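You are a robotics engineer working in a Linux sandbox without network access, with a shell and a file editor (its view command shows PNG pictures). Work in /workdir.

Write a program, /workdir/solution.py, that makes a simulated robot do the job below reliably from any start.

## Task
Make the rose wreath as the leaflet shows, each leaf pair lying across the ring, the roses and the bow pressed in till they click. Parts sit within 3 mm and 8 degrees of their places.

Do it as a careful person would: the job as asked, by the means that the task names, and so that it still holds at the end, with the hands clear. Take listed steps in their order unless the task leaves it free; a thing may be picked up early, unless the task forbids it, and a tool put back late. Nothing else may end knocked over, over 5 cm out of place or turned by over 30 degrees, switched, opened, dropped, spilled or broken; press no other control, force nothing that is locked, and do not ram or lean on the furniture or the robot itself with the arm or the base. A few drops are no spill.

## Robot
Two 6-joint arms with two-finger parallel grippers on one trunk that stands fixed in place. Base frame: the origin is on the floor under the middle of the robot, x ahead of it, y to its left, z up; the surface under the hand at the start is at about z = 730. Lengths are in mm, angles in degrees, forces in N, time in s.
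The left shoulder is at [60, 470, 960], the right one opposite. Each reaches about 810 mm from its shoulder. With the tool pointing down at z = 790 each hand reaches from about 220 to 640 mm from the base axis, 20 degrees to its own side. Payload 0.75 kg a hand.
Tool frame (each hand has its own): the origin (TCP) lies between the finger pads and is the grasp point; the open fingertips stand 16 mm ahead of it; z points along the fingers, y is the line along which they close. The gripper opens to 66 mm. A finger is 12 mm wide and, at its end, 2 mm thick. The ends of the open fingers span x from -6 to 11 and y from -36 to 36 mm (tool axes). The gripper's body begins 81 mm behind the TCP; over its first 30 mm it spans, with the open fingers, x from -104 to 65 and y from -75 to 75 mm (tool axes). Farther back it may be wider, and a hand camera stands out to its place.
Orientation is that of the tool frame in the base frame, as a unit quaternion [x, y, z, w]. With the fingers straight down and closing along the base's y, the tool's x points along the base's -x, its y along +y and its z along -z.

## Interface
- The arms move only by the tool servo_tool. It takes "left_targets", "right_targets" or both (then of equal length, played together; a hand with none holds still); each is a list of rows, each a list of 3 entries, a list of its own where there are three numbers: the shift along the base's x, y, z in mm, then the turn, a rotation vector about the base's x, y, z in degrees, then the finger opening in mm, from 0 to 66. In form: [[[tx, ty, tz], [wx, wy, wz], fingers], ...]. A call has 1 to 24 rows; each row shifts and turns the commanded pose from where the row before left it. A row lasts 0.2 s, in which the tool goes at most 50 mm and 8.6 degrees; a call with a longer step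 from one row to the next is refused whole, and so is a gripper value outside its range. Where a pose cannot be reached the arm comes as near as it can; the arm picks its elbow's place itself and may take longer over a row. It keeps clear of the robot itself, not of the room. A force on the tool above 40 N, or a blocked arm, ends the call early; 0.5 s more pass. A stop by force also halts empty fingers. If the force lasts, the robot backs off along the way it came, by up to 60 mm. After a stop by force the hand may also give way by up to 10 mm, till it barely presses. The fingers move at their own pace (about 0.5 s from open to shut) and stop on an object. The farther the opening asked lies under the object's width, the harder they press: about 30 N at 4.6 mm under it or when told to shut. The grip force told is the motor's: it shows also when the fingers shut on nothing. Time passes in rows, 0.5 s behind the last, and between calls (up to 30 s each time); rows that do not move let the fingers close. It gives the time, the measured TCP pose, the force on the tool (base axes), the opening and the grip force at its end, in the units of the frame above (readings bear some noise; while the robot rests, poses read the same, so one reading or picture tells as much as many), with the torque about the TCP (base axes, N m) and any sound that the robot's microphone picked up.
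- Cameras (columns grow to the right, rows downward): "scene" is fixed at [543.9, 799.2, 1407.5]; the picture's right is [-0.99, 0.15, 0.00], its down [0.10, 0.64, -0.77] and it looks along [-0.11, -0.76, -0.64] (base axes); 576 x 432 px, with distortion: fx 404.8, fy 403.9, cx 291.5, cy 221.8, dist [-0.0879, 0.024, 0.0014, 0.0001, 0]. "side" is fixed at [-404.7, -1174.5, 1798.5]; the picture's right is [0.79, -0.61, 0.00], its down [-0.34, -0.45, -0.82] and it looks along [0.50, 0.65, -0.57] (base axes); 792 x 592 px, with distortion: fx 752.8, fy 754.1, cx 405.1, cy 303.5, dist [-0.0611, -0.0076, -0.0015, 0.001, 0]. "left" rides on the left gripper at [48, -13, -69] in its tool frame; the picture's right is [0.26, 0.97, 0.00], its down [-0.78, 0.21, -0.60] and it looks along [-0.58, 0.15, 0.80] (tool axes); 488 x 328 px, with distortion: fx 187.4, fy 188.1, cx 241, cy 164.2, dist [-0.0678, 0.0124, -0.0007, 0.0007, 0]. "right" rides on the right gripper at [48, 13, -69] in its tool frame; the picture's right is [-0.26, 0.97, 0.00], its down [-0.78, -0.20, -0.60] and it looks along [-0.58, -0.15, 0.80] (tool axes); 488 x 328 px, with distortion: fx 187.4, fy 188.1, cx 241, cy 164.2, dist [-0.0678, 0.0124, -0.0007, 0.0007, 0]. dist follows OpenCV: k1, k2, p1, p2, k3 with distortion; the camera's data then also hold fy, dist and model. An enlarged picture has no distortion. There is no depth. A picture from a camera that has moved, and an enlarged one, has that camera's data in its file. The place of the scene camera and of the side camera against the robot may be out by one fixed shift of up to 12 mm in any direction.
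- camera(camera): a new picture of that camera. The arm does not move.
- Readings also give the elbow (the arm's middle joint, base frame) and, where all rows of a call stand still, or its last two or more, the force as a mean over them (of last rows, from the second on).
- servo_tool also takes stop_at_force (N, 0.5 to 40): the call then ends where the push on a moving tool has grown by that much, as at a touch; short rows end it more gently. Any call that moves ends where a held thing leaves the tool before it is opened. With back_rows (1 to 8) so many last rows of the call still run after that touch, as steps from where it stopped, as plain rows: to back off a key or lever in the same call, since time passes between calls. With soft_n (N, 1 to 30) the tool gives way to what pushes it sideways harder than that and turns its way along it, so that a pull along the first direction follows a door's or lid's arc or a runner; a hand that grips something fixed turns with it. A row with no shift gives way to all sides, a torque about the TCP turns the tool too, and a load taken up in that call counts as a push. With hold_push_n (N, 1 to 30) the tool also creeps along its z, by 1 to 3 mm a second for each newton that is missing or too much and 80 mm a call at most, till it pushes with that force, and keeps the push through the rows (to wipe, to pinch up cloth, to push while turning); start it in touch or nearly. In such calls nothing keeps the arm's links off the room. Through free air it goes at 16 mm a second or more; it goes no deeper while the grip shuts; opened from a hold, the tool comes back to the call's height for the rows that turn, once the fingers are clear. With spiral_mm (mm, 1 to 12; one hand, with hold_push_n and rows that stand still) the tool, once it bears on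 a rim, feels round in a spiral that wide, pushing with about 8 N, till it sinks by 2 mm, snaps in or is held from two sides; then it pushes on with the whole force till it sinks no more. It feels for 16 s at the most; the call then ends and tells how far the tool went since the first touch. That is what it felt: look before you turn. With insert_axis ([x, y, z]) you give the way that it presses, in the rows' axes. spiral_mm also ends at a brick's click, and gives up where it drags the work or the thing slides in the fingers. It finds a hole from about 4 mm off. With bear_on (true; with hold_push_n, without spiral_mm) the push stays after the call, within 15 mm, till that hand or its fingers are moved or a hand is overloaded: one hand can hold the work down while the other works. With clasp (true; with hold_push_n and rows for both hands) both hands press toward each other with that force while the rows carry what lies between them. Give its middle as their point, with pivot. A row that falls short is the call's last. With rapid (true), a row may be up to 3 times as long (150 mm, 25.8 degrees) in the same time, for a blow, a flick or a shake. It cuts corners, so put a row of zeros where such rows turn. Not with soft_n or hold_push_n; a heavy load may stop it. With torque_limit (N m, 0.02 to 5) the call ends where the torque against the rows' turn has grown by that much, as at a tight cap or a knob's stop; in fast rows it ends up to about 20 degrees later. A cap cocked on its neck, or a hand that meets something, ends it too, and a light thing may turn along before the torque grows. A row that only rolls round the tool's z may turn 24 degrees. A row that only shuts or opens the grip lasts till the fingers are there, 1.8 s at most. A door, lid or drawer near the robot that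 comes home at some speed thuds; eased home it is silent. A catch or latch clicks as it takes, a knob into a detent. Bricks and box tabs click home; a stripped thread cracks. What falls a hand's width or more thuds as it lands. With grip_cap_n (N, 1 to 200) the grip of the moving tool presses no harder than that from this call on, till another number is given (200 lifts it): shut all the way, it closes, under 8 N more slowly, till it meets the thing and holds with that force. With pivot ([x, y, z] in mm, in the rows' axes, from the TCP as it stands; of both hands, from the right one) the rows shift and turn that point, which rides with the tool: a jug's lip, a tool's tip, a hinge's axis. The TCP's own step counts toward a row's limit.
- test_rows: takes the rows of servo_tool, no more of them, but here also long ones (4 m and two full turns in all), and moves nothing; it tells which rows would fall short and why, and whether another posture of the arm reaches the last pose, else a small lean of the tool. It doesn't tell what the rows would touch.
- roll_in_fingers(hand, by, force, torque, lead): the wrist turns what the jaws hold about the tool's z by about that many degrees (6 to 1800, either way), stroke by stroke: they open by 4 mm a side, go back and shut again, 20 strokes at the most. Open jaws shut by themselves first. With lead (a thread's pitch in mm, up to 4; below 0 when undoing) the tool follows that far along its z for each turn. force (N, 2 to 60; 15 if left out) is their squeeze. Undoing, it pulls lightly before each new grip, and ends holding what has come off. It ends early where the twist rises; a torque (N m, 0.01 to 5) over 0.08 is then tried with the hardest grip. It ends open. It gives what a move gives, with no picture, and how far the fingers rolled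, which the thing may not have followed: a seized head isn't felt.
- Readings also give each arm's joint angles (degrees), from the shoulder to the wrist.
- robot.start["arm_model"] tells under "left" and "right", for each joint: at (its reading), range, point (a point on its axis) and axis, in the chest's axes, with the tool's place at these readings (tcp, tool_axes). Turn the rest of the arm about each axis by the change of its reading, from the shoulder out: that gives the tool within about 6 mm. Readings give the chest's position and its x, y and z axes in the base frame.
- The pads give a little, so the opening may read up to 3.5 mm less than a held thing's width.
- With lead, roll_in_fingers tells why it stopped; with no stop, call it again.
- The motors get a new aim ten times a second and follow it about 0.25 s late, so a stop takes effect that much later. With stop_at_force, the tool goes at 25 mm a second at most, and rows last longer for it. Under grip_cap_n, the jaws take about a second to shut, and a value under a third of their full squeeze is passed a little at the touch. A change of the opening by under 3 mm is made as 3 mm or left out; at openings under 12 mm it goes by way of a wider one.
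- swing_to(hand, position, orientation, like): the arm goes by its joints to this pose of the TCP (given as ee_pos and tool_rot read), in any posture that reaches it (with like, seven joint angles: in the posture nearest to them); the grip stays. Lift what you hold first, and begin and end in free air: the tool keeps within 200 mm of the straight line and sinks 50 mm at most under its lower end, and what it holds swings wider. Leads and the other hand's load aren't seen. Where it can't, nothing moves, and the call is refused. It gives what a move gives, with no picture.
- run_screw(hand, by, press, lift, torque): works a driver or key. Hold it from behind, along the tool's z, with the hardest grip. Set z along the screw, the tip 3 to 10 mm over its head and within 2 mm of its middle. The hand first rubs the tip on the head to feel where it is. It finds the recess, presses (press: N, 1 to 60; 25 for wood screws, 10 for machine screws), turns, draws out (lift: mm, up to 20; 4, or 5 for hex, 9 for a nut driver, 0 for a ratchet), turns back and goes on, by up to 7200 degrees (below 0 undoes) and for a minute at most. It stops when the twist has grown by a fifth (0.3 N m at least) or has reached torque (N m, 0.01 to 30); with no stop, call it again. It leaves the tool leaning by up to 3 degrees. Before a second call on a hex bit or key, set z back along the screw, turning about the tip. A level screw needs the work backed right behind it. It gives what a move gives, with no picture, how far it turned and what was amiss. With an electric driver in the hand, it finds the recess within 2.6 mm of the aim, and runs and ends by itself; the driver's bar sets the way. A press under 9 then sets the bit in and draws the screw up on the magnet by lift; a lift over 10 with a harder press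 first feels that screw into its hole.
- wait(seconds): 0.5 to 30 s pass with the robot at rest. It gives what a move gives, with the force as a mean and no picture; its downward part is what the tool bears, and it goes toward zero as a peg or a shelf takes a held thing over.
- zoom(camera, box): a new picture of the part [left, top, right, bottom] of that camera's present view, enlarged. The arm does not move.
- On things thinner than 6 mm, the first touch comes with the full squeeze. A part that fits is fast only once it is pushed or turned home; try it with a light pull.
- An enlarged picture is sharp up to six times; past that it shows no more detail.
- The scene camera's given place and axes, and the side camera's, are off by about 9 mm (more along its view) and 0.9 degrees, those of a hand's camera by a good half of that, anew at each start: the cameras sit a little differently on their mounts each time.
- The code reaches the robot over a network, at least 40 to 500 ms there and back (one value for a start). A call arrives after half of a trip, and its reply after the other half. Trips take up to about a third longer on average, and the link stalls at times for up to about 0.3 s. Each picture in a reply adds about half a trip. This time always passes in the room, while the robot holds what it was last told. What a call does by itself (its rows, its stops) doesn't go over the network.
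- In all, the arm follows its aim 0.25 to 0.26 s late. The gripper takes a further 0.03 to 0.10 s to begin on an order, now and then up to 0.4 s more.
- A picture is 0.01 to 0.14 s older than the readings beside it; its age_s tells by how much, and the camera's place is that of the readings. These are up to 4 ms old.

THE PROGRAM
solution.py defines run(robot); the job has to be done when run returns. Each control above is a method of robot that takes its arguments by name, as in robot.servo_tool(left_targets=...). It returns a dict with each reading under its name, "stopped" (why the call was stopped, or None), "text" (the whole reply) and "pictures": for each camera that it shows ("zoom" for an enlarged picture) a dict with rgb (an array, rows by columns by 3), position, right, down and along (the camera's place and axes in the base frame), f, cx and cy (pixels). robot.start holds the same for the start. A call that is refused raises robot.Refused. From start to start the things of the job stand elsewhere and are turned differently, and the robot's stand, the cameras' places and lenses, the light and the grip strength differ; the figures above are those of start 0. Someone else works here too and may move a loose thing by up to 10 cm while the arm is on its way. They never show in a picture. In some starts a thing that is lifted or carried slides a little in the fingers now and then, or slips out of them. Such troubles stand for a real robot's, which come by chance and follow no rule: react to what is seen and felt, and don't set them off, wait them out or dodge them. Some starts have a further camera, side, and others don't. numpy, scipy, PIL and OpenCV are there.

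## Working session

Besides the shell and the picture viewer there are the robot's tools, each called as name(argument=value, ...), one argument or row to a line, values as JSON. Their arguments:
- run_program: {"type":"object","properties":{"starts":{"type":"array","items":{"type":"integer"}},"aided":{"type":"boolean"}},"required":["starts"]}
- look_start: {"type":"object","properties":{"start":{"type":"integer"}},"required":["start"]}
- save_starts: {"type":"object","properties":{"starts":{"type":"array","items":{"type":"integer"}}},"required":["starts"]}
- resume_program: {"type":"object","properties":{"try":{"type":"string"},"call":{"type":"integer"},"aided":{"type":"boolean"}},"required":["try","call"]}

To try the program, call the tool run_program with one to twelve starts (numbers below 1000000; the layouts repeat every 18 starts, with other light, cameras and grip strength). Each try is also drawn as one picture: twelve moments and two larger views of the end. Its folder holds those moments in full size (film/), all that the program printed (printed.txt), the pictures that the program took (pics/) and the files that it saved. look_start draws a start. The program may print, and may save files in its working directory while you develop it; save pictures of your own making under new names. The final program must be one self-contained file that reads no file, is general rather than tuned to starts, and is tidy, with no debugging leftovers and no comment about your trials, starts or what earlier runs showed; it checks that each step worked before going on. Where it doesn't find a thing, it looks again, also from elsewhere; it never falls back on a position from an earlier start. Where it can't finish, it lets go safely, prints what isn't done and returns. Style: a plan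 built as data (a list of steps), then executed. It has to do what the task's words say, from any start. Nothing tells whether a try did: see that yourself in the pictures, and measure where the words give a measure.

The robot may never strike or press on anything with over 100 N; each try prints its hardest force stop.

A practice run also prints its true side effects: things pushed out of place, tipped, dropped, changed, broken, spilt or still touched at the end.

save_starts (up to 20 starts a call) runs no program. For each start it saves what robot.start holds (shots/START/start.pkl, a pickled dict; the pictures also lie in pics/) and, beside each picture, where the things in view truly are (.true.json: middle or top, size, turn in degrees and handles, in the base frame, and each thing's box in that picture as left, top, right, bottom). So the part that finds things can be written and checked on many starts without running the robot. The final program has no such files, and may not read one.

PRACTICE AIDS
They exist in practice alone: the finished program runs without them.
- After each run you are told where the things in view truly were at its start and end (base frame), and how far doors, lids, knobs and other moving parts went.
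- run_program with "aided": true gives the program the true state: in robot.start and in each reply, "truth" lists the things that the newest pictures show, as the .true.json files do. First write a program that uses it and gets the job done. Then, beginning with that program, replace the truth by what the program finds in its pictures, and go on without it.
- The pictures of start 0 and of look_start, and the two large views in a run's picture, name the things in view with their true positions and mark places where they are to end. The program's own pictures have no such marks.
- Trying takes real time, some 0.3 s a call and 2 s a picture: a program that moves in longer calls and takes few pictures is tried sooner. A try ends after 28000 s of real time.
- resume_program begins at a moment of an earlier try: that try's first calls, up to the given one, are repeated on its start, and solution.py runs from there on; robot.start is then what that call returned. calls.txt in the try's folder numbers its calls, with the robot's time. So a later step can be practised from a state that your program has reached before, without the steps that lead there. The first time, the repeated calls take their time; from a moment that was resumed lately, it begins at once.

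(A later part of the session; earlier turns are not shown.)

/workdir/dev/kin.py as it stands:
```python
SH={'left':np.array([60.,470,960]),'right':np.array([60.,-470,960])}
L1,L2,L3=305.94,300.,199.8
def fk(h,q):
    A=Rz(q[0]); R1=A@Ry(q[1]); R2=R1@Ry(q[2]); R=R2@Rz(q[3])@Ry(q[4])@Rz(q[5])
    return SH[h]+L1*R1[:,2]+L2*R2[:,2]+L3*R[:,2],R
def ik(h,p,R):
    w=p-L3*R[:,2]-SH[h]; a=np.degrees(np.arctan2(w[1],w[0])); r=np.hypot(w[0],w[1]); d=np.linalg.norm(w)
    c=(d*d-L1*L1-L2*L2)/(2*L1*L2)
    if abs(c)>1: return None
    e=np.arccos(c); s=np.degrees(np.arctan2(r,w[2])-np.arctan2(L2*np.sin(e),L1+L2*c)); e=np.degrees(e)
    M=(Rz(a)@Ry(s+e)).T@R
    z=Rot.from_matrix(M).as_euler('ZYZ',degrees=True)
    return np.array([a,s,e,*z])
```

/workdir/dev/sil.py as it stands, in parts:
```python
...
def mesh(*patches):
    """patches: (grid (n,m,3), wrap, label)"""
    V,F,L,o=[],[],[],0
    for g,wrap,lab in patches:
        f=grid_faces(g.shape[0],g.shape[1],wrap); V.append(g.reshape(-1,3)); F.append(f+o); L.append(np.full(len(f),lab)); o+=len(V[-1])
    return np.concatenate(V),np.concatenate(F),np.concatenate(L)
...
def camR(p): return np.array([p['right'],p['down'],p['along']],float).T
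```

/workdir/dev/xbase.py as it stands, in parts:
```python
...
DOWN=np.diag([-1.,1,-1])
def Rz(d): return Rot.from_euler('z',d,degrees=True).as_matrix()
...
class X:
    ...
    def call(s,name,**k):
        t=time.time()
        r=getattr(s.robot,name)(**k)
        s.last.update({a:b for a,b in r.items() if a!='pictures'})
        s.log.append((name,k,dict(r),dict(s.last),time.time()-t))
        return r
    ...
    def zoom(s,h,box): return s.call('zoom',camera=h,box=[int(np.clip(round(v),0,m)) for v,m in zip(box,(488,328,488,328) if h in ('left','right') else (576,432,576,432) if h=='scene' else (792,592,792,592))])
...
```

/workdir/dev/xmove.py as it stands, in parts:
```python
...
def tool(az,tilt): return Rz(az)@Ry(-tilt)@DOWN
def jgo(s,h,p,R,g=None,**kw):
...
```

```bash
cd /workdir && cat > dev/xid.py <<'EOF'
def rv(w): return Rot.from_rotvec(w,degrees=True).as_matrix()
MOUNT={'left':(np.array([47.8,-12.7,-70.7]),rv([-31.13,-24.0,72.39])),'right':(np.array([47.8,12.7,-69.7]),rv([-25.68,-33.37,100.79]))}
def qcam(x,h):
    p=x.robot.zoom(camera=h,box=[200,100,260,140])['pictures']['zoom']; tc,Rc=MOUNT[h]
    R=Rot.from_matrix(np.array([p['right'],p['down'],p['along']]).T).as_matrix()@Rc.T
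    return ik(h,p['position']-R@tc,R)
def qrows(x,h,qs,**kw):
    P=[x.cmd[h]]+[fk(h,q) for q in qs]
    rows=[[list(b[0]-a[0]),list(Rot.from_matrix(b[1]@a[1].T).as_rotvec(degrees=True)),x.g[h]] for a,b in zip(P,P[1:])]
    x.cmd[h]=P[-1]
    return x.call('servo_tool',**{h+'_targets':rows},**kw)
def qj(x,h):
    j=np.array(x.last[h+'_joint angles']); sg=1 if h=='right' else -1
    return np.array([sg*j[0],j[1]+11.31,j[3]-11.31,sg*j[4],j[5],sg*j[6]])
def run(robot):
    x=X(robot); out={}
    jgo(x,'left',[330,330,1000],DOWN); h='right'
    jgo(x,h,[420,-100,860],tool(30,15)); q0=ik(h,*x.cmd[h])
    def rec(k,q): a=qj(x,h); b=qcam(x,h); out.setdefault(k,[]).append((q-q0,a-q0,b-q0))
    for d in list(np.arange(0,2.01,.2))+list(np.arange(1.8,-2.01,-.2))+list(np.arange(-1.8,1.01,.2)):
        qrows(x,h,[q0+d]); rec('stair',q0+d)
    for d in (0,0,0,.1,.2,.3,.4):
        qrows(x,h,[q0-1.5,q0-3,q0-3,q0-2,q0-1,q0+d]); rec('rep',q0+d)
    for d in (0,0,0,.1,.2,.3,.4):
        qrows(x,h,[q0-1.5,q0-3,q0-3,q0-2,q0-1,q0-.7,q0-.4,q0-.2+d,q0-.1+d,q0+d]); rec('repslow',q0+d)
    A=np.array([.5,1.3,1.5,.7,.8,1.4])*1.6
    for d in (0,0,.1,.2,.3,.4,.5,0,-.3):
        qrows(x,h,[q0+d+A*(-1)**i*(1-i/12) for i in range(13)]); rec('dither',q0+d)
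    for d in (0,0,.1,.2,.3,.4,.5,0,-.3):
        qrows(x,h,[q0+d+A*.8*(-1)**(i//2)*(1-(i//2)/11) for i in range(23)]); rec('dither2',q0+d)
    qrows(x,h,[q0-1.5,q0-3,q0-3,q0-2,q0-1,q0]); rec('creep',q0)
    for t in (.5,.5,1,2,4,8): x.call('wait',seconds=t); rec('creep',q0)
    print(robot.test_rows(right_targets=[[[0,0,0],[0,0,0],66]])['text'])
    pickle.dump(out,open('out.pkl','wb'))
EOF
cat dev/xbase.py dev/kin.py dev/xmove.py dev/xid.py > solution.py
```

```text
(no output)
```

run_program(
  starts=[0],
)

```text
start 0: the program crashed; ended at 43 s after 95 calls; force stops 0; side effects: none; picture: runs/008_start0/film.png
truly, at the start (base frame, mm): leaf pair middle [381.0, -189.0, 745.0], turned 33.0 degrees; leaf pair middle [593.0, -223.0, 752.0], turned 122.0 degrees; leaf pair middle [473.0, -225.0, 755.0], turned -90.0 degrees; leaf pair middle [535.0, -225.0, 755.0], turned -90.0 degrees; leaf pair middle [378.0, -376.0, 752.0], turned 96.0 degrees; leaf pair middle [496.0, -418.0, 746.0], turned -13.0 degrees; leaf pair middle [548.0, -360.0, 752.0], turned 12.0 degrees; ribbon bow middle [541.0, 198.0, 747.0], turned 152.0 degrees; pink rose middle [364.0, 355.0, 759.0], turned -90.0 degrees; red rose middle [578.0, 372.0, 756.0], turned -16.0 degrees; pink rose middle [499.0, 444.0, 750.0], turned -116.0 degrees; pink rose middle [364.0, 275.0, 759.0], turned -90.0 degrees; red rose middle [401.0, 448.0, 750.0], turned 36.0 degrees; pink rose middle [578.0, 276.0, 756.0], turned 130.0 degrees; wreath ring middle [483.0, 0.0, 744.0], turned -90.0 degrees; wreath project board middle [464.0, 0.0, 741.0], turned -90.0 degrees
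truly, at the end (base frame, mm): leaf pair middle [381.0, -189.0, 745.0], turned 33.0 degrees; leaf pair middle [593.0, -223.0, 752.0], turned 122.0 degrees; leaf pair middle [473.0, -225.0, 755.0], turned -90.0 degrees; leaf pair middle [535.0, -225.0, 755.0], turned -90.0 degrees; leaf pair middle [378.0, -376.0, 752.0], turned 96.0 degrees; leaf pair middle [496.0, -418.0, 746.0], turned -13.0 degrees; leaf pair middle [548.0, -360.0, 752.0], turned 12.0 degrees; ribbon bow middle [541.0, 198.0, 747.0], turned 152.0 degrees; pink rose middle [364.0, 355.0, 759.0], turned -90.0 degrees; red rose middle [578.0, 372.0, 756.0], turned -16.0 degrees; pink rose middle [499.0, 444.0, 750.0], turned -116.0 degrees; pink rose middle [364.0, 275.0, 759.0], turned -90.0 degrees; red rose middle [401.0, 448.0, 750.0], turned 36.0 degrees; pink rose middle [578.0, 276.0, 756.0], turned 130.0 degrees; wreath ring middle [483.0, 0.0, 744.0], turned -90.0 degrees; wreath project board middle [464.0, 0.0, 741.0], turned -90.0 degrees
left t 1.6 cmd [ 330  330 1000] err [ 1.  -3.2  0.9] [-0.5  0.3  0.1] dq [-0.1  0.5 -0.7 -0.6  0.3 -0.1] g 66.0
right t 3.3 cmd [ 420 -100  860] err [-1.7  0.2  7.6] [0.8 0.7 0.2] dq [-0.3 -0.9 -0.1  1.5  0.8 -1.3] g 66.0
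Traceback (most recent call last):
  File "solution.py", line 92, in run
    qrows(x,h,[q0-1.5,q0-3,q0-3,q0-2,q0-1,q0+d]); rec('rep',q0+d)
    ~~~~~^^^^^^^^^^^^^^^^^^^^^^^^^^^^^^^^^^^^^^^
  File "solution.py", line 80, in qrows
    return x.call('servo_tool',**{h+'_targets':rows},**kw)
           ~~~~~~^^^^^^^^^^^^^^^^^^^^^^^^^^^^^^^^^^^^^^^^^
  File "solution.py", line 15, in call
    r=getattr(s.robot,name)(**k)
Refused: row 1 steps farther than a row can; nothing moved
```

```bash
cd /workdir && sed -i 's/qrows(x,h,\[q0-1.5,q0-3,q0-3,/qrows(x,h,[q0,q0-1.5,q0-3,q0-3,/; s/for i in range(13)\])/for i in range(13)],rapid=True)/; s/for i in range(23)\])/for i in range(23)],rapid=True)/' dev/xid.py && cat dev/xbase.py dev/kin.py dev/xmove.py dev/xid.py > solution.py
```

```text
(no output)
```

run_program(
  starts=[0],
)

```text
start 0: the program ran to its end; ended at 176 s after 173 calls; force stops 0; side effects: none; picture: runs/009_start0/film.png
truly, at the start (base frame, mm): leaf pair middle [381.0, -189.0, 745.0], turned 33.0 degrees; leaf pair middle [593.0, -223.0, 752.0], turned 122.0 degrees; leaf pair middle [473.0, -225.0, 755.0], turned -90.0 degrees; leaf pair middle [535.0, -225.0, 755.0], turned -90.0 degrees; leaf pair middle [378.0, -376.0, 752.0], turned 96.0 degrees; leaf pair middle [496.0, -418.0, 746.0], turned -13.0 degrees; leaf pair middle [548.0, -360.0, 752.0], turned 12.0 degrees; ribbon bow middle [541.0, 198.0, 747.0], turned 152.0 degrees; pink rose middle [364.0, 355.0, 759.0], turned -90.0 degrees; red rose middle [578.0, 372.0, 756.0], turned -16.0 degrees; pink rose middle [499.0, 444.0, 750.0], turned -116.0 degrees; pink rose middle [364.0, 275.0, 759.0], turned -90.0 degrees; red rose middle [401.0, 448.0, 750.0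], turned 36.0 degrees; pink rose middle [578.0, 276.0, 756.0], turned 130.0 degrees; wreath ring middle [483.0, 0.0, 744.0], turned -90.0 degrees; wreath project board middle [464.0, 0.0, 741.0], turned -90.0 degrees
truly, at the end (base frame, mm): leaf pair middle [381.0, -189.0, 745.0], turned 33.0 degrees; leaf pair middle [593.0, -223.0, 752.0], turned 122.0 degrees; leaf pair middle [473.0, -225.0, 755.0], turned -90.0 degrees; leaf pair middle [535.0, -225.0, 755.0], turned -90.0 degrees; leaf pair middle [378.0, -376.0, 752.0], turned 96.0 degrees; leaf pair middle [496.0, -418.0, 746.0], turned -13.0 degrees; leaf pair middle [548.0, -360.0, 752.0], turned 12.0 degrees; ribbon bow middle [541.0, 198.0, 747.0], turned 152.0 degrees; pink rose middle [364.0, 355.0, 759.0], turned -90.0 degrees; red rose middle [578.0, 372.0, 756.0], turned -16.0 degrees; pink rose middle [499.0, 444.0, 750.0], turned -116.0 degrees; pink rose middle [364.0, 275.0, 759.0], turned -90.0 degrees; red rose middle [401.0, 448.0, 750.0], turned 36.0 degrees; pink rose middle [578.0, 276.0, 756.0], turned 130.0 degrees; wreath ring middle [483.0, 0.0, 744.0], turned -90.0 degrees; wreath project board middle [464.0, 0.0, 741.0], turned -90.0 degrees
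left t 1.6 cmd [ 330  330 1000] err [ 0.8 -2.8  1.5] [-0.5  0.3  0. ] dq [-0.   0.4 -0.7 -0.6  0.4  0.1] g 66.0
right t 3.4 cmd [ 420 -100  860] err [-1.5  0.2  7.6] [ 0.7  0.8 -0.1] dq [-0.3 -0.8 -0.3  1.5  1.1 -1. ] g 66.0
every row is in reach
```

```bash
cd /workdir && cat > dev/t.py <<'EOF'
import pickle,numpy as np
np.set_printoptions(suppress=True,linewidth=200,precision=2,floatmode='fixed',sign=' ')
o=pickle.load(open('/workdir/runs/009_start0/out.pkl','rb'))
for k,v in o.items():
    print(k)
    for c,a,b in v: print('%5.2f'%c[0],a,b)
EOF
python dev/t.py
```

```text
stair
 0.00 [-0.31 -0.71 -0.11  1.48  0.70 -1.23] [-0.29 -0.98  0.24  1.54  0.48 -1.24]
 0.20 [-0.31 -0.41  0.19  1.48  0.80 -1.23] [-0.29 -0.58  0.49  1.53  0.68 -1.24]
 0.40 [-0.21 -0.31  0.59  1.58  0.80 -1.23] [-0.26 -0.54  0.94  1.61  0.59 -1.14]
 0.60 [-0.01 -0.11  0.79  1.68  0.70 -0.93] [ 0.04 -0.35  1.18  1.73  0.51 -0.91]
 0.80 [ 0.09 -0.01  1.19  2.38  0.70 -0.93] [ 0.13 -0.25  1.53  2.35  0.59 -0.86]
 1.00 [ 0.39  0.19  1.29  2.38  1.00 -0.63] [ 0.39 -0.05  1.66  2.37  0.90 -0.56]
 1.20 [ 0.69  0.49  1.69  2.38  1.10 -0.23] [ 0.68  0.23  1.98  2.37  0.93 -0.21]
 1.40 [ 0.69  0.49  2.49  2.58  0.80 -0.23] [ 0.73  0.25  2.79  2.59  0.68 -0.22]
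 1.60 [ 0.89  0.69  2.49  2.88  1.30 -0.23] [ 0.93  0.46  2.84  2.89  1.20 -0.20]
 1.80 [ 1.19  0.79  2.69  2.98  1.40  0.37] [ 1.16  0.61  3.01  3.03  1.25  0.41]
 2.00 [ 1.49  0.99  2.89  3.08  1.60  0.77] [ 1.48  0.79  3.24  3.15  1.40  0.78]
 1.80 [ 1.49  1.09  2.89  3.08  1.90  0.47] [ 1.46  0.82  3.21  3.05  1.67  0.50]
 1.60 [ 1.49  0.99  2.89  2.88  1.50  0.47] [ 1.47  0.82  3.23  2.96  1.31  0.51]
 1.40 [ 1.39  0.99  2.79  2.58  1.50  0.47] [ 1.42  0.81  3.07  2.56  1.34  0.48]
 1.20 [ 1.19  0.99  2.59  2.58  1.30  0.17] [ 1.16  0.82  2.91  2.57  1.09  0.22]
 1.00 [ 0.79  0.99  1.99  2.58  1.30 -0.13] [ 0.81  0.82  2.33  2.58  1.09 -0.15]
 0.80 [ 0.69  0.99  1.99  2.18  1.00 -0.43] [ 0.69  0.79  2.36  2.16  0.76 -0.45]
 0.60 [ 0.49  0.99  1.99  1.98  0.50 -0.63] [ 0.47  0.75  2.29  2.00  0.36 -0.64]
 0.40 [ 0.19  0.99  1.69  1.88  0.50 -0.83] [ 0.19  0.71  2.07  1.88  0.31 -0.75]
 0.20 [ 0.09  0.89  1.19  1.68  0.40 -0.83] [ 0.10  0.72  1.52  1.71  0.16 -0.83]
 0.00 [-0.21  0.69  1.19  1.68  0.20 -1.63] [-0.17  0.41  1.52  1.68  0.06 -1.62]
-0.20 [-0.31  0.49  0.69  1.48  0.20 -1.83] [-0.33  0.30  0.98  1.53  0.03 -1.76]
-0.40 [-0.51  0.09  0.69  1.38 -0.30 -1.93] [-0.52 -0.19  1.10  1.38 -0.47 -1.86]
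-0.60 [-0.81 -0.01  0.69  1.18 -0.40 -2.13] [-0.77 -0.23  0.98  1.17 -0.52 -2.07]
-0.80 [-0.81 -0.11  0.39  0.58 -0.50 -2.13] [-0.81 -0.30  0.67  0.61 -0.61 -2.07]
-1.00 [-1.21 -0.31  0.09  0.78 -0.70 -2.63] [-1.20 -0.55  0.40  0.82 -0.90 -2.55]
-1.20 [-1.31 -0.41 -0.21  0.28 -1.00 -2.63] [-1.36 -0.61  0.10  0.29 -1.14 -2.66]
-1.40 [-1.61 -0.51 -0.61  0.18 -1.00 -2.83] [-1.60 -0.77 -0.30  0.25 -1.13 -2.85]
-1.60 [-1.81 -0.91 -0.61  0.18 -1.40 -3.13] [-1.87 -1.17 -0.30  0.23 -1.51 -3.08]
-1.80 [-2.01 -1.11 -0.61 -0.32 -1.80 -3.23] [-1.99 -1.32 -0.30 -0.27 -2.00 -3.16]
-2.00 [-2.21 -1.11 -1.11 -0.32 -1.80 -3.43] [-2.17 -1.39 -0.71 -0.31 -1.99 -3.40]
-1.80 [-2.21 -1.11 -1.11 -0.32 -1.80 -3.43] [-2.17 -1.40 -0.75 -0.31 -1.98 -3.40]
-1.60 [-2.21 -1.21 -1.11 -0.22 -1.80 -3.43] [-2.16 -1.40 -0.72 -0.23 -1.98 -3.38]
-1.40 [-2.01 -1.21 -0.91  0.08 -1.20 -3.43] [-2.04 -1.39 -0.52  0.14 -1.24 -3.41]
-1.20 [-2.01 -1.21 -0.91  0.48 -1.00 -3.33] [-1.98 -1.40 -0.52  0.50 -1.20 -3.29]
-1.00 [-1.71 -1.21 -0.61  0.48 -1.00 -3.03] [-1.73 -1.35 -0.27  0.54 -1.15 -3.05]
-0.80 [-1.71 -1.11 -0.41  0.98 -0.90 -2.93] [-1.69 -1.38 -0.08  1.04 -1.10 -2.94]
-0.60 [-1.41 -1.11 -0.21  1.08 -0.60 -2.53] [-1.38 -1.38  0.18  1.09 -0.79 -2.46]
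-0.40 [-1.21 -1.11  0.09  1.18 -0.60 -2.33] [-1.21 -1.37  0.48  1.18 -0.81 -2.40]
-0.20 [-0.81 -1.01  0.49  1.08 -0.30 -1.93] [-0.74 -1.22  0.92  1.11 -0.47 -1.87]
 0.00 [-0.61 -0.91  0.59  1.18 -0.10 -1.93] [-0.62 -1.07  0.93  1.23 -0.22 -1.85]
 0.20 [-0.31 -0.81  0.99  1.28 -0.10 -1.13] [-0.34 -0.99  1.32  1.30 -0.24 -1.08]
 0.40 [-0.31 -0.41  1.19  1.68  0.60 -1.13] [-0.35 -0.60  1.50  1.74  0.47 -1.13]
 0.60 [-0.01 -0.31  1.39  1.78  0.30 -0.93] [-0.02 -0.52  1.74  1.77  0.29 -0.92]
 0.80 [ 0.09 -0.11  1.49  1.88  0.60 -0.93] [ 0.08 -0.31  1.87  1.94  0.48 -0.91]
 1.00 [ 0.29 -0.01  1.89  2.58  0.70 -0.83] [ 0.32 -0.22  2.21  2.62  0.51 -0.75]
rep
 0.00 [-0.71 -0.81  0.59  1.48 -0.30 -2.03] [-0.68 -0.96  0.86  1.57 -0.36 -2.07]
 0.00 [-0.51 -1.11  0.39  1.18  0.30 -1.83] [-0.53 -1.33  0.76  1.25  0.14 -1.75]
 0.00 [-0.61 -1.21  0.89  1.48 -0.30 -1.93] [-0.64 -1.42  1.30  1.47 -0.45 -1.92]
 0.10 [-0.31 -0.81  0.79  1.18 -0.30 -1.53] [-0.32 -1.02  1.12  1.18 -0.38 -1.43]
 0.20 [-0.51 -0.81  0.69  1.78  0.20 -2.13] [-0.51 -0.99  1.02  1.82 -0.00 -2.07]
 0.30 [-0.41 -0.31  0.39  1.78  0.30 -2.03] [-0.39 -0.48  0.77  1.86  0.15 -1.94]
 0.40 [-0.31 -0.51  0.79  2.08  0.40 -2.03] [-0.34 -0.68  1.17  2.10  0.20 -1.99]
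repslow
 0.00 [-0.61 -0.81  0.59  1.48 -0.10 -1.83] [-0.66 -1.06  0.94  1.57 -0.25 -1.81]
 0.00 [-0.81 -0.81  0.49  1.58  0.00 -2.33] [-0.82 -1.00  0.86  1.63 -0.21 -2.28]
 0.00 [-0.81 -1.01  0.89  1.48 -0.30 -2.03] [-0.80 -1.23  1.23  1.61 -0.47 -2.02]
 0.10 [-0.71 -0.81  0.89  1.78 -0.20 -2.03] [-0.75 -1.06  1.17  1.80 -0.31 -2.00]
 0.20 [-0.61 -0.71  0.89  1.78  0.10 -2.03] [-0.66 -0.92  1.22  1.80 -0.03 -1.94]
 0.30 [-0.61 -0.41  0.79  1.88  0.30 -1.83] [-0.55 -0.61  1.10  1.88  0.22 -1.77]
 0.40 [-0.51 -0.51  1.19  2.38  0.00 -1.83] [-0.53 -0.75  1.57  2.36 -0.11 -1.75]
dither
 0.00 [-0.61 -0.11  1.29  1.78 -0.10 -1.93] [-0.62 -0.32  1.62  1.82 -0.27 -1.93]
 0.00 [-0.61 -0.11  1.19  1.68  0.00 -1.83] [-0.63 -0.28  1.59  1.69 -0.22 -1.75]
 0.10 [-0.61 -0.21  1.59  1.98 -0.20 -1.83] [-0.56 -0.45  1.99  1.98 -0.32 -1.75]
 0.20 [-0.31 -0.01  1.39  1.68  0.20 -1.53] [-0.35 -0.23  1.73  1.71  0.01 -1.46]
 0.30 [-0.31  0.09  1.49  1.98  0.40 -1.53] [-0.32 -0.10  1.84  1.98  0.24 -1.52]
 0.40 [-0.11  0.39  1.49  2.18  0.10 -1.33] [-0.15  0.18  1.90  2.15 -0.10 -1.29]
 0.50 [ 0.09  0.09  1.69  2.18  0.50 -1.23] [ 0.10 -0.11  2.06  2.23  0.37 -1.21]
 0.00 [-0.51 -0.71  1.29  1.78 -0.20 -2.03] [-0.56 -0.89  1.58  1.79 -0.37 -2.05]
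-0.30 [-1.01 -0.71  1.29  1.28 -0.40 -2.03] [-0.99 -0.89  1.62  1.33 -0.55 -1.97]
dither2
 0.00 [-0.61 -0.41  1.09  1.68  0.10 -1.73] [-0.65 -0.65  1.39  1.67 -0.01 -1.74]
 0.00 [-0.61 -0.41  1.19  1.68  0.10 -1.93] [-0.60 -0.65  1.58  1.74 -0.07 -1.87]
 0.10 [-0.21 -0.41  1.49  1.98  0.10 -1.73] [-0.20 -0.58  1.82  1.98 -0.11 -1.67]
 0.20 [-0.31 -0.11  1.39  1.88  0.10 -1.63] [-0.31 -0.33  1.79  1.92 -0.05 -1.60]
 0.30 [-0.41  0.09  1.49  2.18  0.20 -1.63] [-0.37 -0.08  1.85  2.16  0.07 -1.59]
 0.40 [-0.31 -0.21  1.99  2.18  0.40 -1.73] [-0.31 -0.44  2.36  2.22  0.19 -1.70]
 0.50 [ 0.09  0.39  1.89  2.18  0.70 -1.23] [ 0.14  0.18  2.20  2.23  0.39 -1.19]
 0.00 [-0.71 -0.41  1.19  1.88  0.10 -2.13] [-0.74 -0.66  1.53  1.87 -0.23 -2.04]
-0.30 [-0.81 -0.91  1.09  1.58 -0.40 -2.23] [-0.84 -1.19  1.49  1.64 -0.55 -2.23]
creep
 0.00 [-1.01 -1.41  1.39  1.78 -0.40 -2.43] [-1.04 -1.63  1.80  1.81 -0.46 -2.23]
 0.00 [-1.01 -1.31  1.49  1.78 -0.10 -2.13] [-0.99 -1.50  1.78  1.75 -0.30 -2.06]
 0.00 [-1.01 -1.31  1.49  1.68 -0.10 -2.13] [-0.98 -1.49  1.79  1.75 -0.29 -2.05]
 0.00 [-1.01 -1.21  1.49  1.68 -0.10 -2.13] [-0.96 -1.47  1.82  1.74 -0.30 -2.04]
 0.00 [-0.91 -1.21  1.49  1.68 -0.10 -2.03] [-0.96 -1.40  1.80  1.74 -0.25 -2.02]
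 0.00 [-0.91 -1.21  1.49  1.68 -0.10 -2.03] [-0.92 -1.36  1.81  1.73 -0.23 -2.00]
 0.00 [-0.81 -1.11  1.49  1.68  0.00 -2.03] [-0.83 -1.30  1.81  1.70 -0.16 -1.94]
```

```bash
cd /workdir && cat > dev/t.py <<'EOF'
import pickle,numpy as np
exec(open('/workdir/dev/xbase.py').read()); exec(open('/workdir/dev/kin.py').read());exec(open('/workdir/dev/xmove.py').read())
np.set_printoptions(suppress=True,linewidth=200,precision=1,floatmode='fixed',sign=' ')
o=pickle.load(open('/workdir/runs/009_start0/out.pkl','rb'))
h='right'; q0=ik(h,np.array([420.,-100,860]),tool(30,15)); print(q0); A=Rz(q0[0])
for k,v in o.items():
    print(k)
    for c,a,b in v[:14] if k=='stair' else v:
        p,R=fk(h,q0+c); P,Q=fk(h,q0+b)
        print('%5.2f'%c[0],(P-p)@A,Rot.from_matrix(Q@R.T).as_rotvec(degrees=True)@A)
EOF
python dev/t.py
```

```text
[47.5 40.9 76.5 -6.0 48.4 20.9]
stair
 0.00 [-1.6  1.3  6.8] [ 1.0 -0.2  0.2]
 0.20 [-2.2 -1.0  4.7] [ 0.8  0.1  0.2]
 0.40 [-2.4 -2.7  5.1] [ 0.7 -0.1  0.3]
 0.60 [-1.5 -2.0  5.2] [ 0.7 -0.4  0.4]
 0.80 [-1.8 -1.8  5.3] [ 1.0 -0.4  0.2]
 1.00 [-1.8 -1.8  5.6] [ 0.9 -0.4  0.2]
 1.20 [-2.0 -1.5  4.4] [ 0.8 -0.4  0.3]
 1.40 [-3.8 -2.7  3.1] [ 0.8 -0.4  0.4]
 1.60 [-4.0 -2.4  3.6] [ 0.8 -0.2  0.5]
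 1.80 [-3.1 -2.2  4.3] [ 0.9 -0.4  0.1]
 2.00 [-3.0 -1.4  4.4] [ 0.8 -0.5  0.1]
 1.80 [-6.3  0.3  1.2] [ 0.9  0.4  0.3]
 1.60 [-7.5  2.3 -1.5] [ 1.0  0.6  0.3]
 1.40 [-8.9  3.1 -3.5] [ 0.8  1.1  0.3]
rep
 0.00 [-2.4 -2.0  3.9] [ 0.9 -0.3  0.6]
 0.00 [-2.9 -1.5  7.4] [ 0.7 -0.3  0.6]
 0.00 [-3.9 -1.8  5.6] [ 0.8 -0.4  0.6]
 0.10 [-2.6 -0.9  4.6] [ 0.6 -0.5  0.6]
 0.20 [-2.3 -2.1  6.0] [ 0.9 -0.4  0.8]
 0.30 [-1.2 -2.1  4.2] [ 0.9 -0.3  0.8]
 0.40 [-2.2 -2.1  5.3] [ 1.0 -0.4  0.8]
repslow
 0.00 [-3.1 -1.8  4.2] [ 1.0 -0.3  0.4]
 0.00 [-2.9 -3.1  4.1] [ 0.9 -0.2  0.7]
 0.00 [-3.8 -2.9  4.3] [ 0.9 -0.3  0.5]
 0.10 [-3.2 -3.1  4.5] [ 1.0 -0.4  0.4]
 0.20 [-3.5 -3.5  4.4] [ 0.9 -0.2  0.5]
 0.30 [-3.2 -3.5  3.5] [ 0.9 -0.1  0.4]
 0.40 [-3.4 -3.1  3.9] [ 1.3 -0.4  0.3]
dither
 0.00 [-8.3 -0.7 -6.1] [ 1.2  1.2  0.4]
 0.00 [-8.4 -1.1 -6.3] [ 1.1  1.2  0.3]
 0.10 [-9.0 -0.9 -5.4] [ 1.2  1.0  0.3]
 0.20 [-7.9 -1.0 -4.6] [ 1.0  1.0  0.4]
 0.30 [-8.4 -1.1 -5.0] [ 1.1  1.2  0.3]
 0.40 [-7.1 -0.2 -6.1] [ 1.2  0.9  0.3]
 0.50 [-7.9  1.0 -3.2] [ 1.1  0.9  0.4]
 0.00 [-6.7 -0.3 -0.8] [ 1.1  0.5  0.6]
-0.30 [-9.6 -1.8 -5.5] [ 1.0  1.2  0.2]
dither2
 0.00 [-7.3 -1.4 -2.2] [ 1.1  0.8  0.3]
 0.00 [-8.1 -0.8 -3.1] [ 1.1  1.0  0.4]
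 0.10 [-8.4  2.3 -3.4] [ 1.3  0.9  0.5]
 0.20 [-7.8 -0.0 -4.1] [ 1.1  0.9  0.4]
 0.30 [-8.0 -1.1 -5.1] [ 1.2  1.1  0.3]
 0.40 [-9.6 -1.5 -3.2] [ 1.1  1.0  0.5]
 0.50 [-9.4  1.3 -6.4] [ 1.2  1.4  0.5]
 0.00 [-7.4 -1.7 -2.7] [ 1.2  0.8  0.4]
-0.30 [-8.3  0.3 -2.2] [ 1.2  0.8  0.5]
creep
 0.00 [-6.6 -4.5  4.7] [ 1.1 -0.2  0.3]
 0.00 [-7.2 -4.2  3.5] [ 1.1  0.1  0.2]
 0.00 [-7.3 -4.1  3.3] [ 1.1  0.1  0.2]
 0.00 [-7.5 -4.0  3.0] [ 1.1  0.2  0.2]
 0.00 [-7.6 -3.9  2.5] [ 1.1  0.3  0.2]
 0.00 [-7.8 -3.6  2.0] [ 1.1  0.3  0.2]
 0.00 [-8.1 -2.9  1.5] [ 1.0  0.5  0.3]
```

```bash
cd /workdir && cat > dev/t.py <<'EOF'
import sys; sys.path.insert(0,'/workdir/dev')
from sil import *
from scipy.optimize import least_squares
exec(open('/workdir/dev/xbase.py').read()); exec(open('/workdir/dev/kin.py').read())
np.set_printoptions(suppress=True,linewidth=220,precision=2)
MOUNT={'left':(np.array([47.8,-12.7,-70.7]),rv([-31.13,-24.0,72.39])),'right':(np.array([47.8,12.7,-69.7]),rv([-25.68,-33.37,100.79]))}
for s in (0,4,13):
  st,log=pickle.load(open(f'/workdir/runs/007_start{s}/log.pkl','rb'))
  for h in ('left','right'):
    D=[]
    for name,k,r,last,dt in log:
        if name=='camera' and k['camera']==h:
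            j=np.array(last[h+'_joint angles']); sg=1 if h=='right' else -1
            D.append((np.array([sg*j[0],j[1]+11.31,j[3]-11.31,sg*j[4],j[5],sg*j[6]]),r['pictures'][h],np.array(last[h+'_ee_pos']),Rot.from_quat(last[h+'_tool_rot']).as_matrix()))
    def f(x):
        r=[]
        for q,p,e,E in D:
            P,R=fk(h,q); r.append(np.r_[P+x[6:9]+R@(MOUNT[h][0]+x[:3])-p['position'],5*Rot.from_matrix(R@rv(x[3:6])@MOUNT[h][1]@camR(p).T).as_rotvec(degrees=True)])
        return np.ravel(r)
    o=least_squares(f,np.zeros(9),loss='soft_l1'); r=o.fun.reshape(-1,6)
    e=np.array([e-fk(h,q)[0] for q,p,e,E in D])
    print(s,h,len(D),o.x,'res',np.median(np.abs(r),0)*1.48,'ee',e.mean(0),e.std(0))
print(st['arm_model']['right'])
EOF
python dev/t.py
```

```text
0 left 39 [-0.11 -0.1   1.29 -0.03 -0.04 -0.05 -0.98  0.2   1.59] res [0.34 0.23 0.35 0.19 0.42 0.31] ee [-0.37  0.2   0.21] [0.26 0.29 0.31]
0 right 25 [-0.06 -0.01  0.19 -0.04 -0.05  0.06 -0.96 -0.68  0.3 ] res [0.38 0.26 0.36 0.32 0.28 0.3 ] ee [-0.27 -0.15  0.32] [0.33 0.25 0.33]
4 left 39 [-0.2   0.03  1.27 -0.03 -0.13 -0.04  0.02 -0.06  1.28] res [0.35 0.34 0.33 0.31 0.36 0.2 ] ee [-0.35  0.25  0.18] [0.28 0.28 0.31]
4 right 25 [ 0.2  -0.07  0.86  0.06 -0.02  0.01  0.41 -0.13  1.  ] res [0.33 0.28 0.39 0.34 0.45 0.55] ee [-0.23 -0.24  0.38] [0.28 0.28 0.3 ]
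13 left 39 [-0.13 -0.08  1.44 -0.03 -0.08 -0.03 -0.05 -0.4   1.78] res [0.29 0.23 0.25 0.23 0.42 0.29] ee [-0.34  0.13  0.24] [0.26 0.23 0.28]
13 right 25 [ 0.13 -0.05  0.31 -0.05 -0.03  0.01  0.33 -0.46  0.54] res [0.45 0.29 0.44 0.74 0.72 0.55] ee [-0.33 -0.09  0.35] [0.27 0.22 0.4 ]
{'at': [60.09, 12.95, 0.0, 72.72, 0.02, 95.53, 59.78], 'range': [[-175.0, 175.0], [-104.0, 70.0], [0.0, 0.0], [2.0, 178.0], [-175.0, 175.0], [-105.0, 126.0], [-175.0, 175.0]], 'point': [[60.0, -470.0, -48.0], [60.0, -470.0, 0.0], [60.0, -470.0, 0.0], [122.5, -361.4, 279.0], [221.9, -188.5, 294.1], [271.6, -102.1, 301.6], [270.5, -104.0, 196.9]], 'axis': [[0.0, 0.0, 1.0], [-0.8668, 0.4986, 0.0], [0.0, 0.0, 0.0], [-0.8668, 0.4986, 0.0], [0.4972, 0.8644, 0.0754], [-0.8669, 0.4986, 0.0003], [-0.0108, -0.0181, -0.9998]], 'slides': [False, False, False, False, False, False, False], 'tcp': [269.5, -105.7, 101.9], 'tool_axes': [[-0.9999, -0.0046, 0.0101], [-0.0047, 0.9998, -0.0181], [-0.01, -0.0181, -0.9998]]}
```

```bash
mkdir -p /workdir/src && cd /workdir/src && cat > 10_geometry.py <<'EOF'
import cv2
import numpy as np
from scipy.optimize import least_squares
from scipy.spatial.transform import Rotation


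# ---------------------------------------------------------------- geometry

UP = np.array([0.0, 0.0, 1.0])
POINTING_DOWN = np.diag([-1.0, 1.0, -1.0])


def turn(vector):
    """Rotation matrix of a rotation vector in degrees."""
    return Rotation.from_rotvec(vector, degrees=True).as_matrix()


def turn_of(matrix):
    return Rotation.from_matrix(matrix).as_rotvec(degrees=True)


def about_z(degrees):
    c, s = np.cos(np.radians(degrees)), np.sin(np.radians(degrees))
    return np.array([[c, -s, 0], [s, c, 0], [0, 0, 1]])


def about_y(degrees):
    c, s = np.cos(np.radians(degrees)), np.sin(np.radians(degrees))
    return np.array([[c, 0, s], [0, 1, 0], [-s, 0, c]])


def wrap(degrees, period=360):
    return (degrees + period / 2) % period - period / 2


def heading(vector):
    return np.degrees(np.arctan2(vector[1], vector[0]))


def angle_between(a, b):
    return np.degrees(np.arctan2(np.linalg.norm(np.cross(a, b)), np.dot(a, b)))


def tool_axes(azimuth, tilt):
    """Tool pointing down, its camera looking along the azimuth, leaning that way by tilt."""
    return about_z(azimuth) @ about_y(-tilt) @ POINTING_DOWN


class Pose:
    """A rigid placement: position p and rotation matrix R."""

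    def __init__(self, p=(0, 0, 0), R=np.eye(3)):
        self.p, self.R = np.array(p, float), np.array(R, float)

    def __matmul__(self, other):
        return Pose(self.p + self.R @ other.p, self.R @ other.R)

    def inverse(self):
        return Pose(-self.R.T @ self.p, self.R.T)

    def place(self, points):
        return np.asarray(points) @ self.R.T + self.p

    def local(self, points):
        return (np.asarray(points) - self.p) @ self.R

    def shifted(self, shift):
        return Pose(self.p + shift, self.R)

    def nudged(self, step, pivot=(0, 0, 0)):
        """Shifted by step[:3] and turned by step[3:] about a point of its own."""
        R = turn(step[3:6]) @ self.R
        return Pose(self.p + step[:3] + (self.R - R) @ pivot, R)

    @property
    def axis(self):
        return self.R[:, 2]

    @property
    def tilt(self):
        return angle_between(self.axis, UP)


EOF
cat > 20_silhouette.py <<'EOF'
# ---------------------------------------------------------------- silhouette fitting

class Mesh:
    """Quads made from patches (grid of points, closed round, label)."""

    def __init__(self, *patches):
        vertices, faces, labels, count = [], [], [], 0
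        for grid, closed, label in patches:
            rows, columns = grid.shape[:2]
            i, j = np.mgrid[:rows - 1, :columns if closed else columns - 1]
            k = (j + 1) % columns
            quads = np.stack([i * columns + j, i * columns + k, (i + 1) * columns + k, (i + 1) * columns + j], -1)
            vertices.append(grid.reshape(-1, 3))
            faces.append(quads.reshape(-1, 4) + count)
            labels.append(np.full(i.size, label))
            count += rows * columns
        self.vertices, self.faces, self.labels = map(np.concatenate, (vertices, faces, labels))
        self.centres = self.vertices[self.faces].mean(1)


def draw(view, points, faces):
    """For each pixel the number (from 1) of the nearest face, and each face's depth."""
    corners = np.clip(np.round(view.pixels(points) * 16), -1e6, 1e6).astype(np.int32)[faces]
    depths = points[faces, 2]
    depth, ahead = depths.mean(1), depths.min(1) > 3
    numbers = np.zeros(view.rgb.shape[:2], np.uint16)
    for i in np.argsort(-depth):
        if ahead[i]:
            cv2.fillConvexPoly(numbers, corners[i], int(i) + 1, 8, 4)
    return numbers, depth


def outline(view, points, mesh, labels):
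    """Per label: pixels on the mesh's visible outline, their outward normals and their faces."""
    numbers, depth = draw(view, points, mesh.faces)
    label_at, depth = np.r_[0, mesh.labels][numbers], np.r_[np.inf, depth]
    height, width = numbers.shape
    for label in labels:
        curves, _ = cv2.findContours((label_at == label).astype(np.uint8), cv2.RETR_LIST, cv2.CHAIN_APPROX_NONE)
        curves = [curve[:, 0] for curve in curves if len(curve) > 12]
        if not curves:
            continue
        at = np.concatenate([c[::3] for c in curves])
        smooth = np.concatenate([(c + np.roll(c, 1, 0) + np.roll(c, -1, 0))[::3] / 3 for c in curves])
        tangent = np.concatenate([(np.roll(c, -3, 0) - np.roll(c, 3, 0))[::3] for c in curves])
        length = np.linalg.norm(tangent, axis=1)
        keep = (length > 3.5) & (at.min(1) > 3) & (at[:, 0] < width - 4) & (at[:, 1] < height - 4)
        at, smooth = at[keep], smooth[keep]
        normal = tangent[keep, ::-1] * [-1, 1] / length[keep, None]
        inside, outside = tuple(at.T[::-1]), tuple(np.round(at + 2.5 * normal).astype(int).T[::-1])
        keep = (depth[numbers[outside]] > depth[numbers[inside]] - 1) & (label_at[outside] != label)
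        if label != FINGER:
            keep &= ~view.hidden[inside]
        if keep.any():
            yield label, smooth[keep], normal[keep], numbers[inside][keep].astype(int) - 1


def find_edges(score, at, normal, reach):
    """How far along each normal the score drops most, and by how much."""
    steps = np.arange(-reach - 3, reach + 4, dtype=np.float32)
    line = (at[:, None] + steps[None, :, None] * normal[:, None]).astype(np.float32)
    profile = cv2.remap(score, line, None, cv2.INTER_LINEAR, borderMode=cv2.BORDER_REPLICATE)
    drop = np.lib.stride_tricks.sliding_window_view(profile, 7, axis=1) @ (np.array([2, 3, 4, 0, -4, -3, -2]) / 9)
    steps, rows = steps[3:-3], np.arange(len(at))
    best = np.clip(np.argmax(drop * np.exp(-0.5 * (steps / reach) ** 2), 1), 1, len(steps) - 2)
    before, peak, after = drop[rows, best - 1], drop[rows, best], drop[rows, best + 1]
    return steps[best] + np.clip((before - after) / 2 / np.minimum(before - 2 * peak + after, -1e-6), -1, 1), peak


def fit_outline(views, mesh, labels, place, spread, reaches):
    """Finds the parameters x for which place(x, view), the mesh in camera axes, lies on the pictures' edges.

    spread is how far from zero each may be expected. Gives x, its covariance and the share of the outline found.
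    """
    spread = np.asarray(spread, float)
    x = np.zeros(len(spread))
    for reach in reaches:
        slopes, gaps, weights = [], [], []
        for view in views:
            points = place(x, view)
            motion = np.stack([place(x + step, view) - points for step in 0.01 * np.eye(len(x))], -1) / 0.01
            for label, at, normal, face in outline(view, points, mesh, labels):
                gap, drop = find_edges(view.score(label), at, normal, reach)
                corners = mesh.faces[face]
                sideways = np.c_[normal, -(normal * (at - view.centre)).sum(1) / view.f]
                sideways *= view.f / points[corners, 2].mean(1)[:, None]
                slopes.append(np.einsum("ni,nik->nk", sideways, motion[corners].mean(1)))
                gaps.append(gap)
                weights.append(np.clip(drop / 0.2 - 1, 0, 1))
        if not slopes:
            return x, np.diag(spread ** 2), 0.0
        slope, gap, weight = map(np.concatenate, (slopes, gaps, weights))
        step, scale = np.zeros(len(x)), max(reach / 4, 1.0)
        for slack in (2, 2, 1, 1, 1, 1):
            trust = weight / (1 + ((gap - slope @ step) / (scale * slack)) ** 2) / (4 * scale ** 2)
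            stiffness = slope.T @ (slope * trust[:, None]) + np.diag(spread ** -2)
            step = np.linalg.solve(stiffness, slope.T @ (trust * gap) - x / spread ** 2)
        x += step
    found = weight / (1 + ((gap - slope @ step) / 2) ** 4)
    return x, np.linalg.inv(stiffness), float(found.sum() / (len(found) + 10))


EOF
cat > ../dev/t.py <<'EOF'
import pickle,numpy as np
for s in (0,5,9):
    st=pickle.load(open(f'/workdir/shots/{s}/start.pkl','rb'))
    print(st['chest position'],[(st['arm_model'][h]['point'][1]) for h in ('left','right')],[k for k in st if 'left' not in k and 'right' not in k])
EOF
python ../dev/t.py
```

```text
[-0.0, 0.1, 960.0] [[60.0, 470.0, 0.0], [60.0, -470.0, 0.0]] ['stopped', 'text', 'time_s', 'chest position', 'chest axes', 'pictures', 'arm_model']
[0.1, 0.0, 960.0] [[60.0, 470.0, 0.0], [60.0, -470.0, 0.0]] ['stopped', 'text', 'time_s', 'chest position', 'chest axes', 'pictures', 'arm_model']
[-0.1, 0.0, 959.8] [[60.0, 470.0, 0.0], [60.0, -470.0, 0.0]] ['stopped', 'text', 'time_s', 'chest position', 'chest axes', 'pictures', 'arm_model']
```

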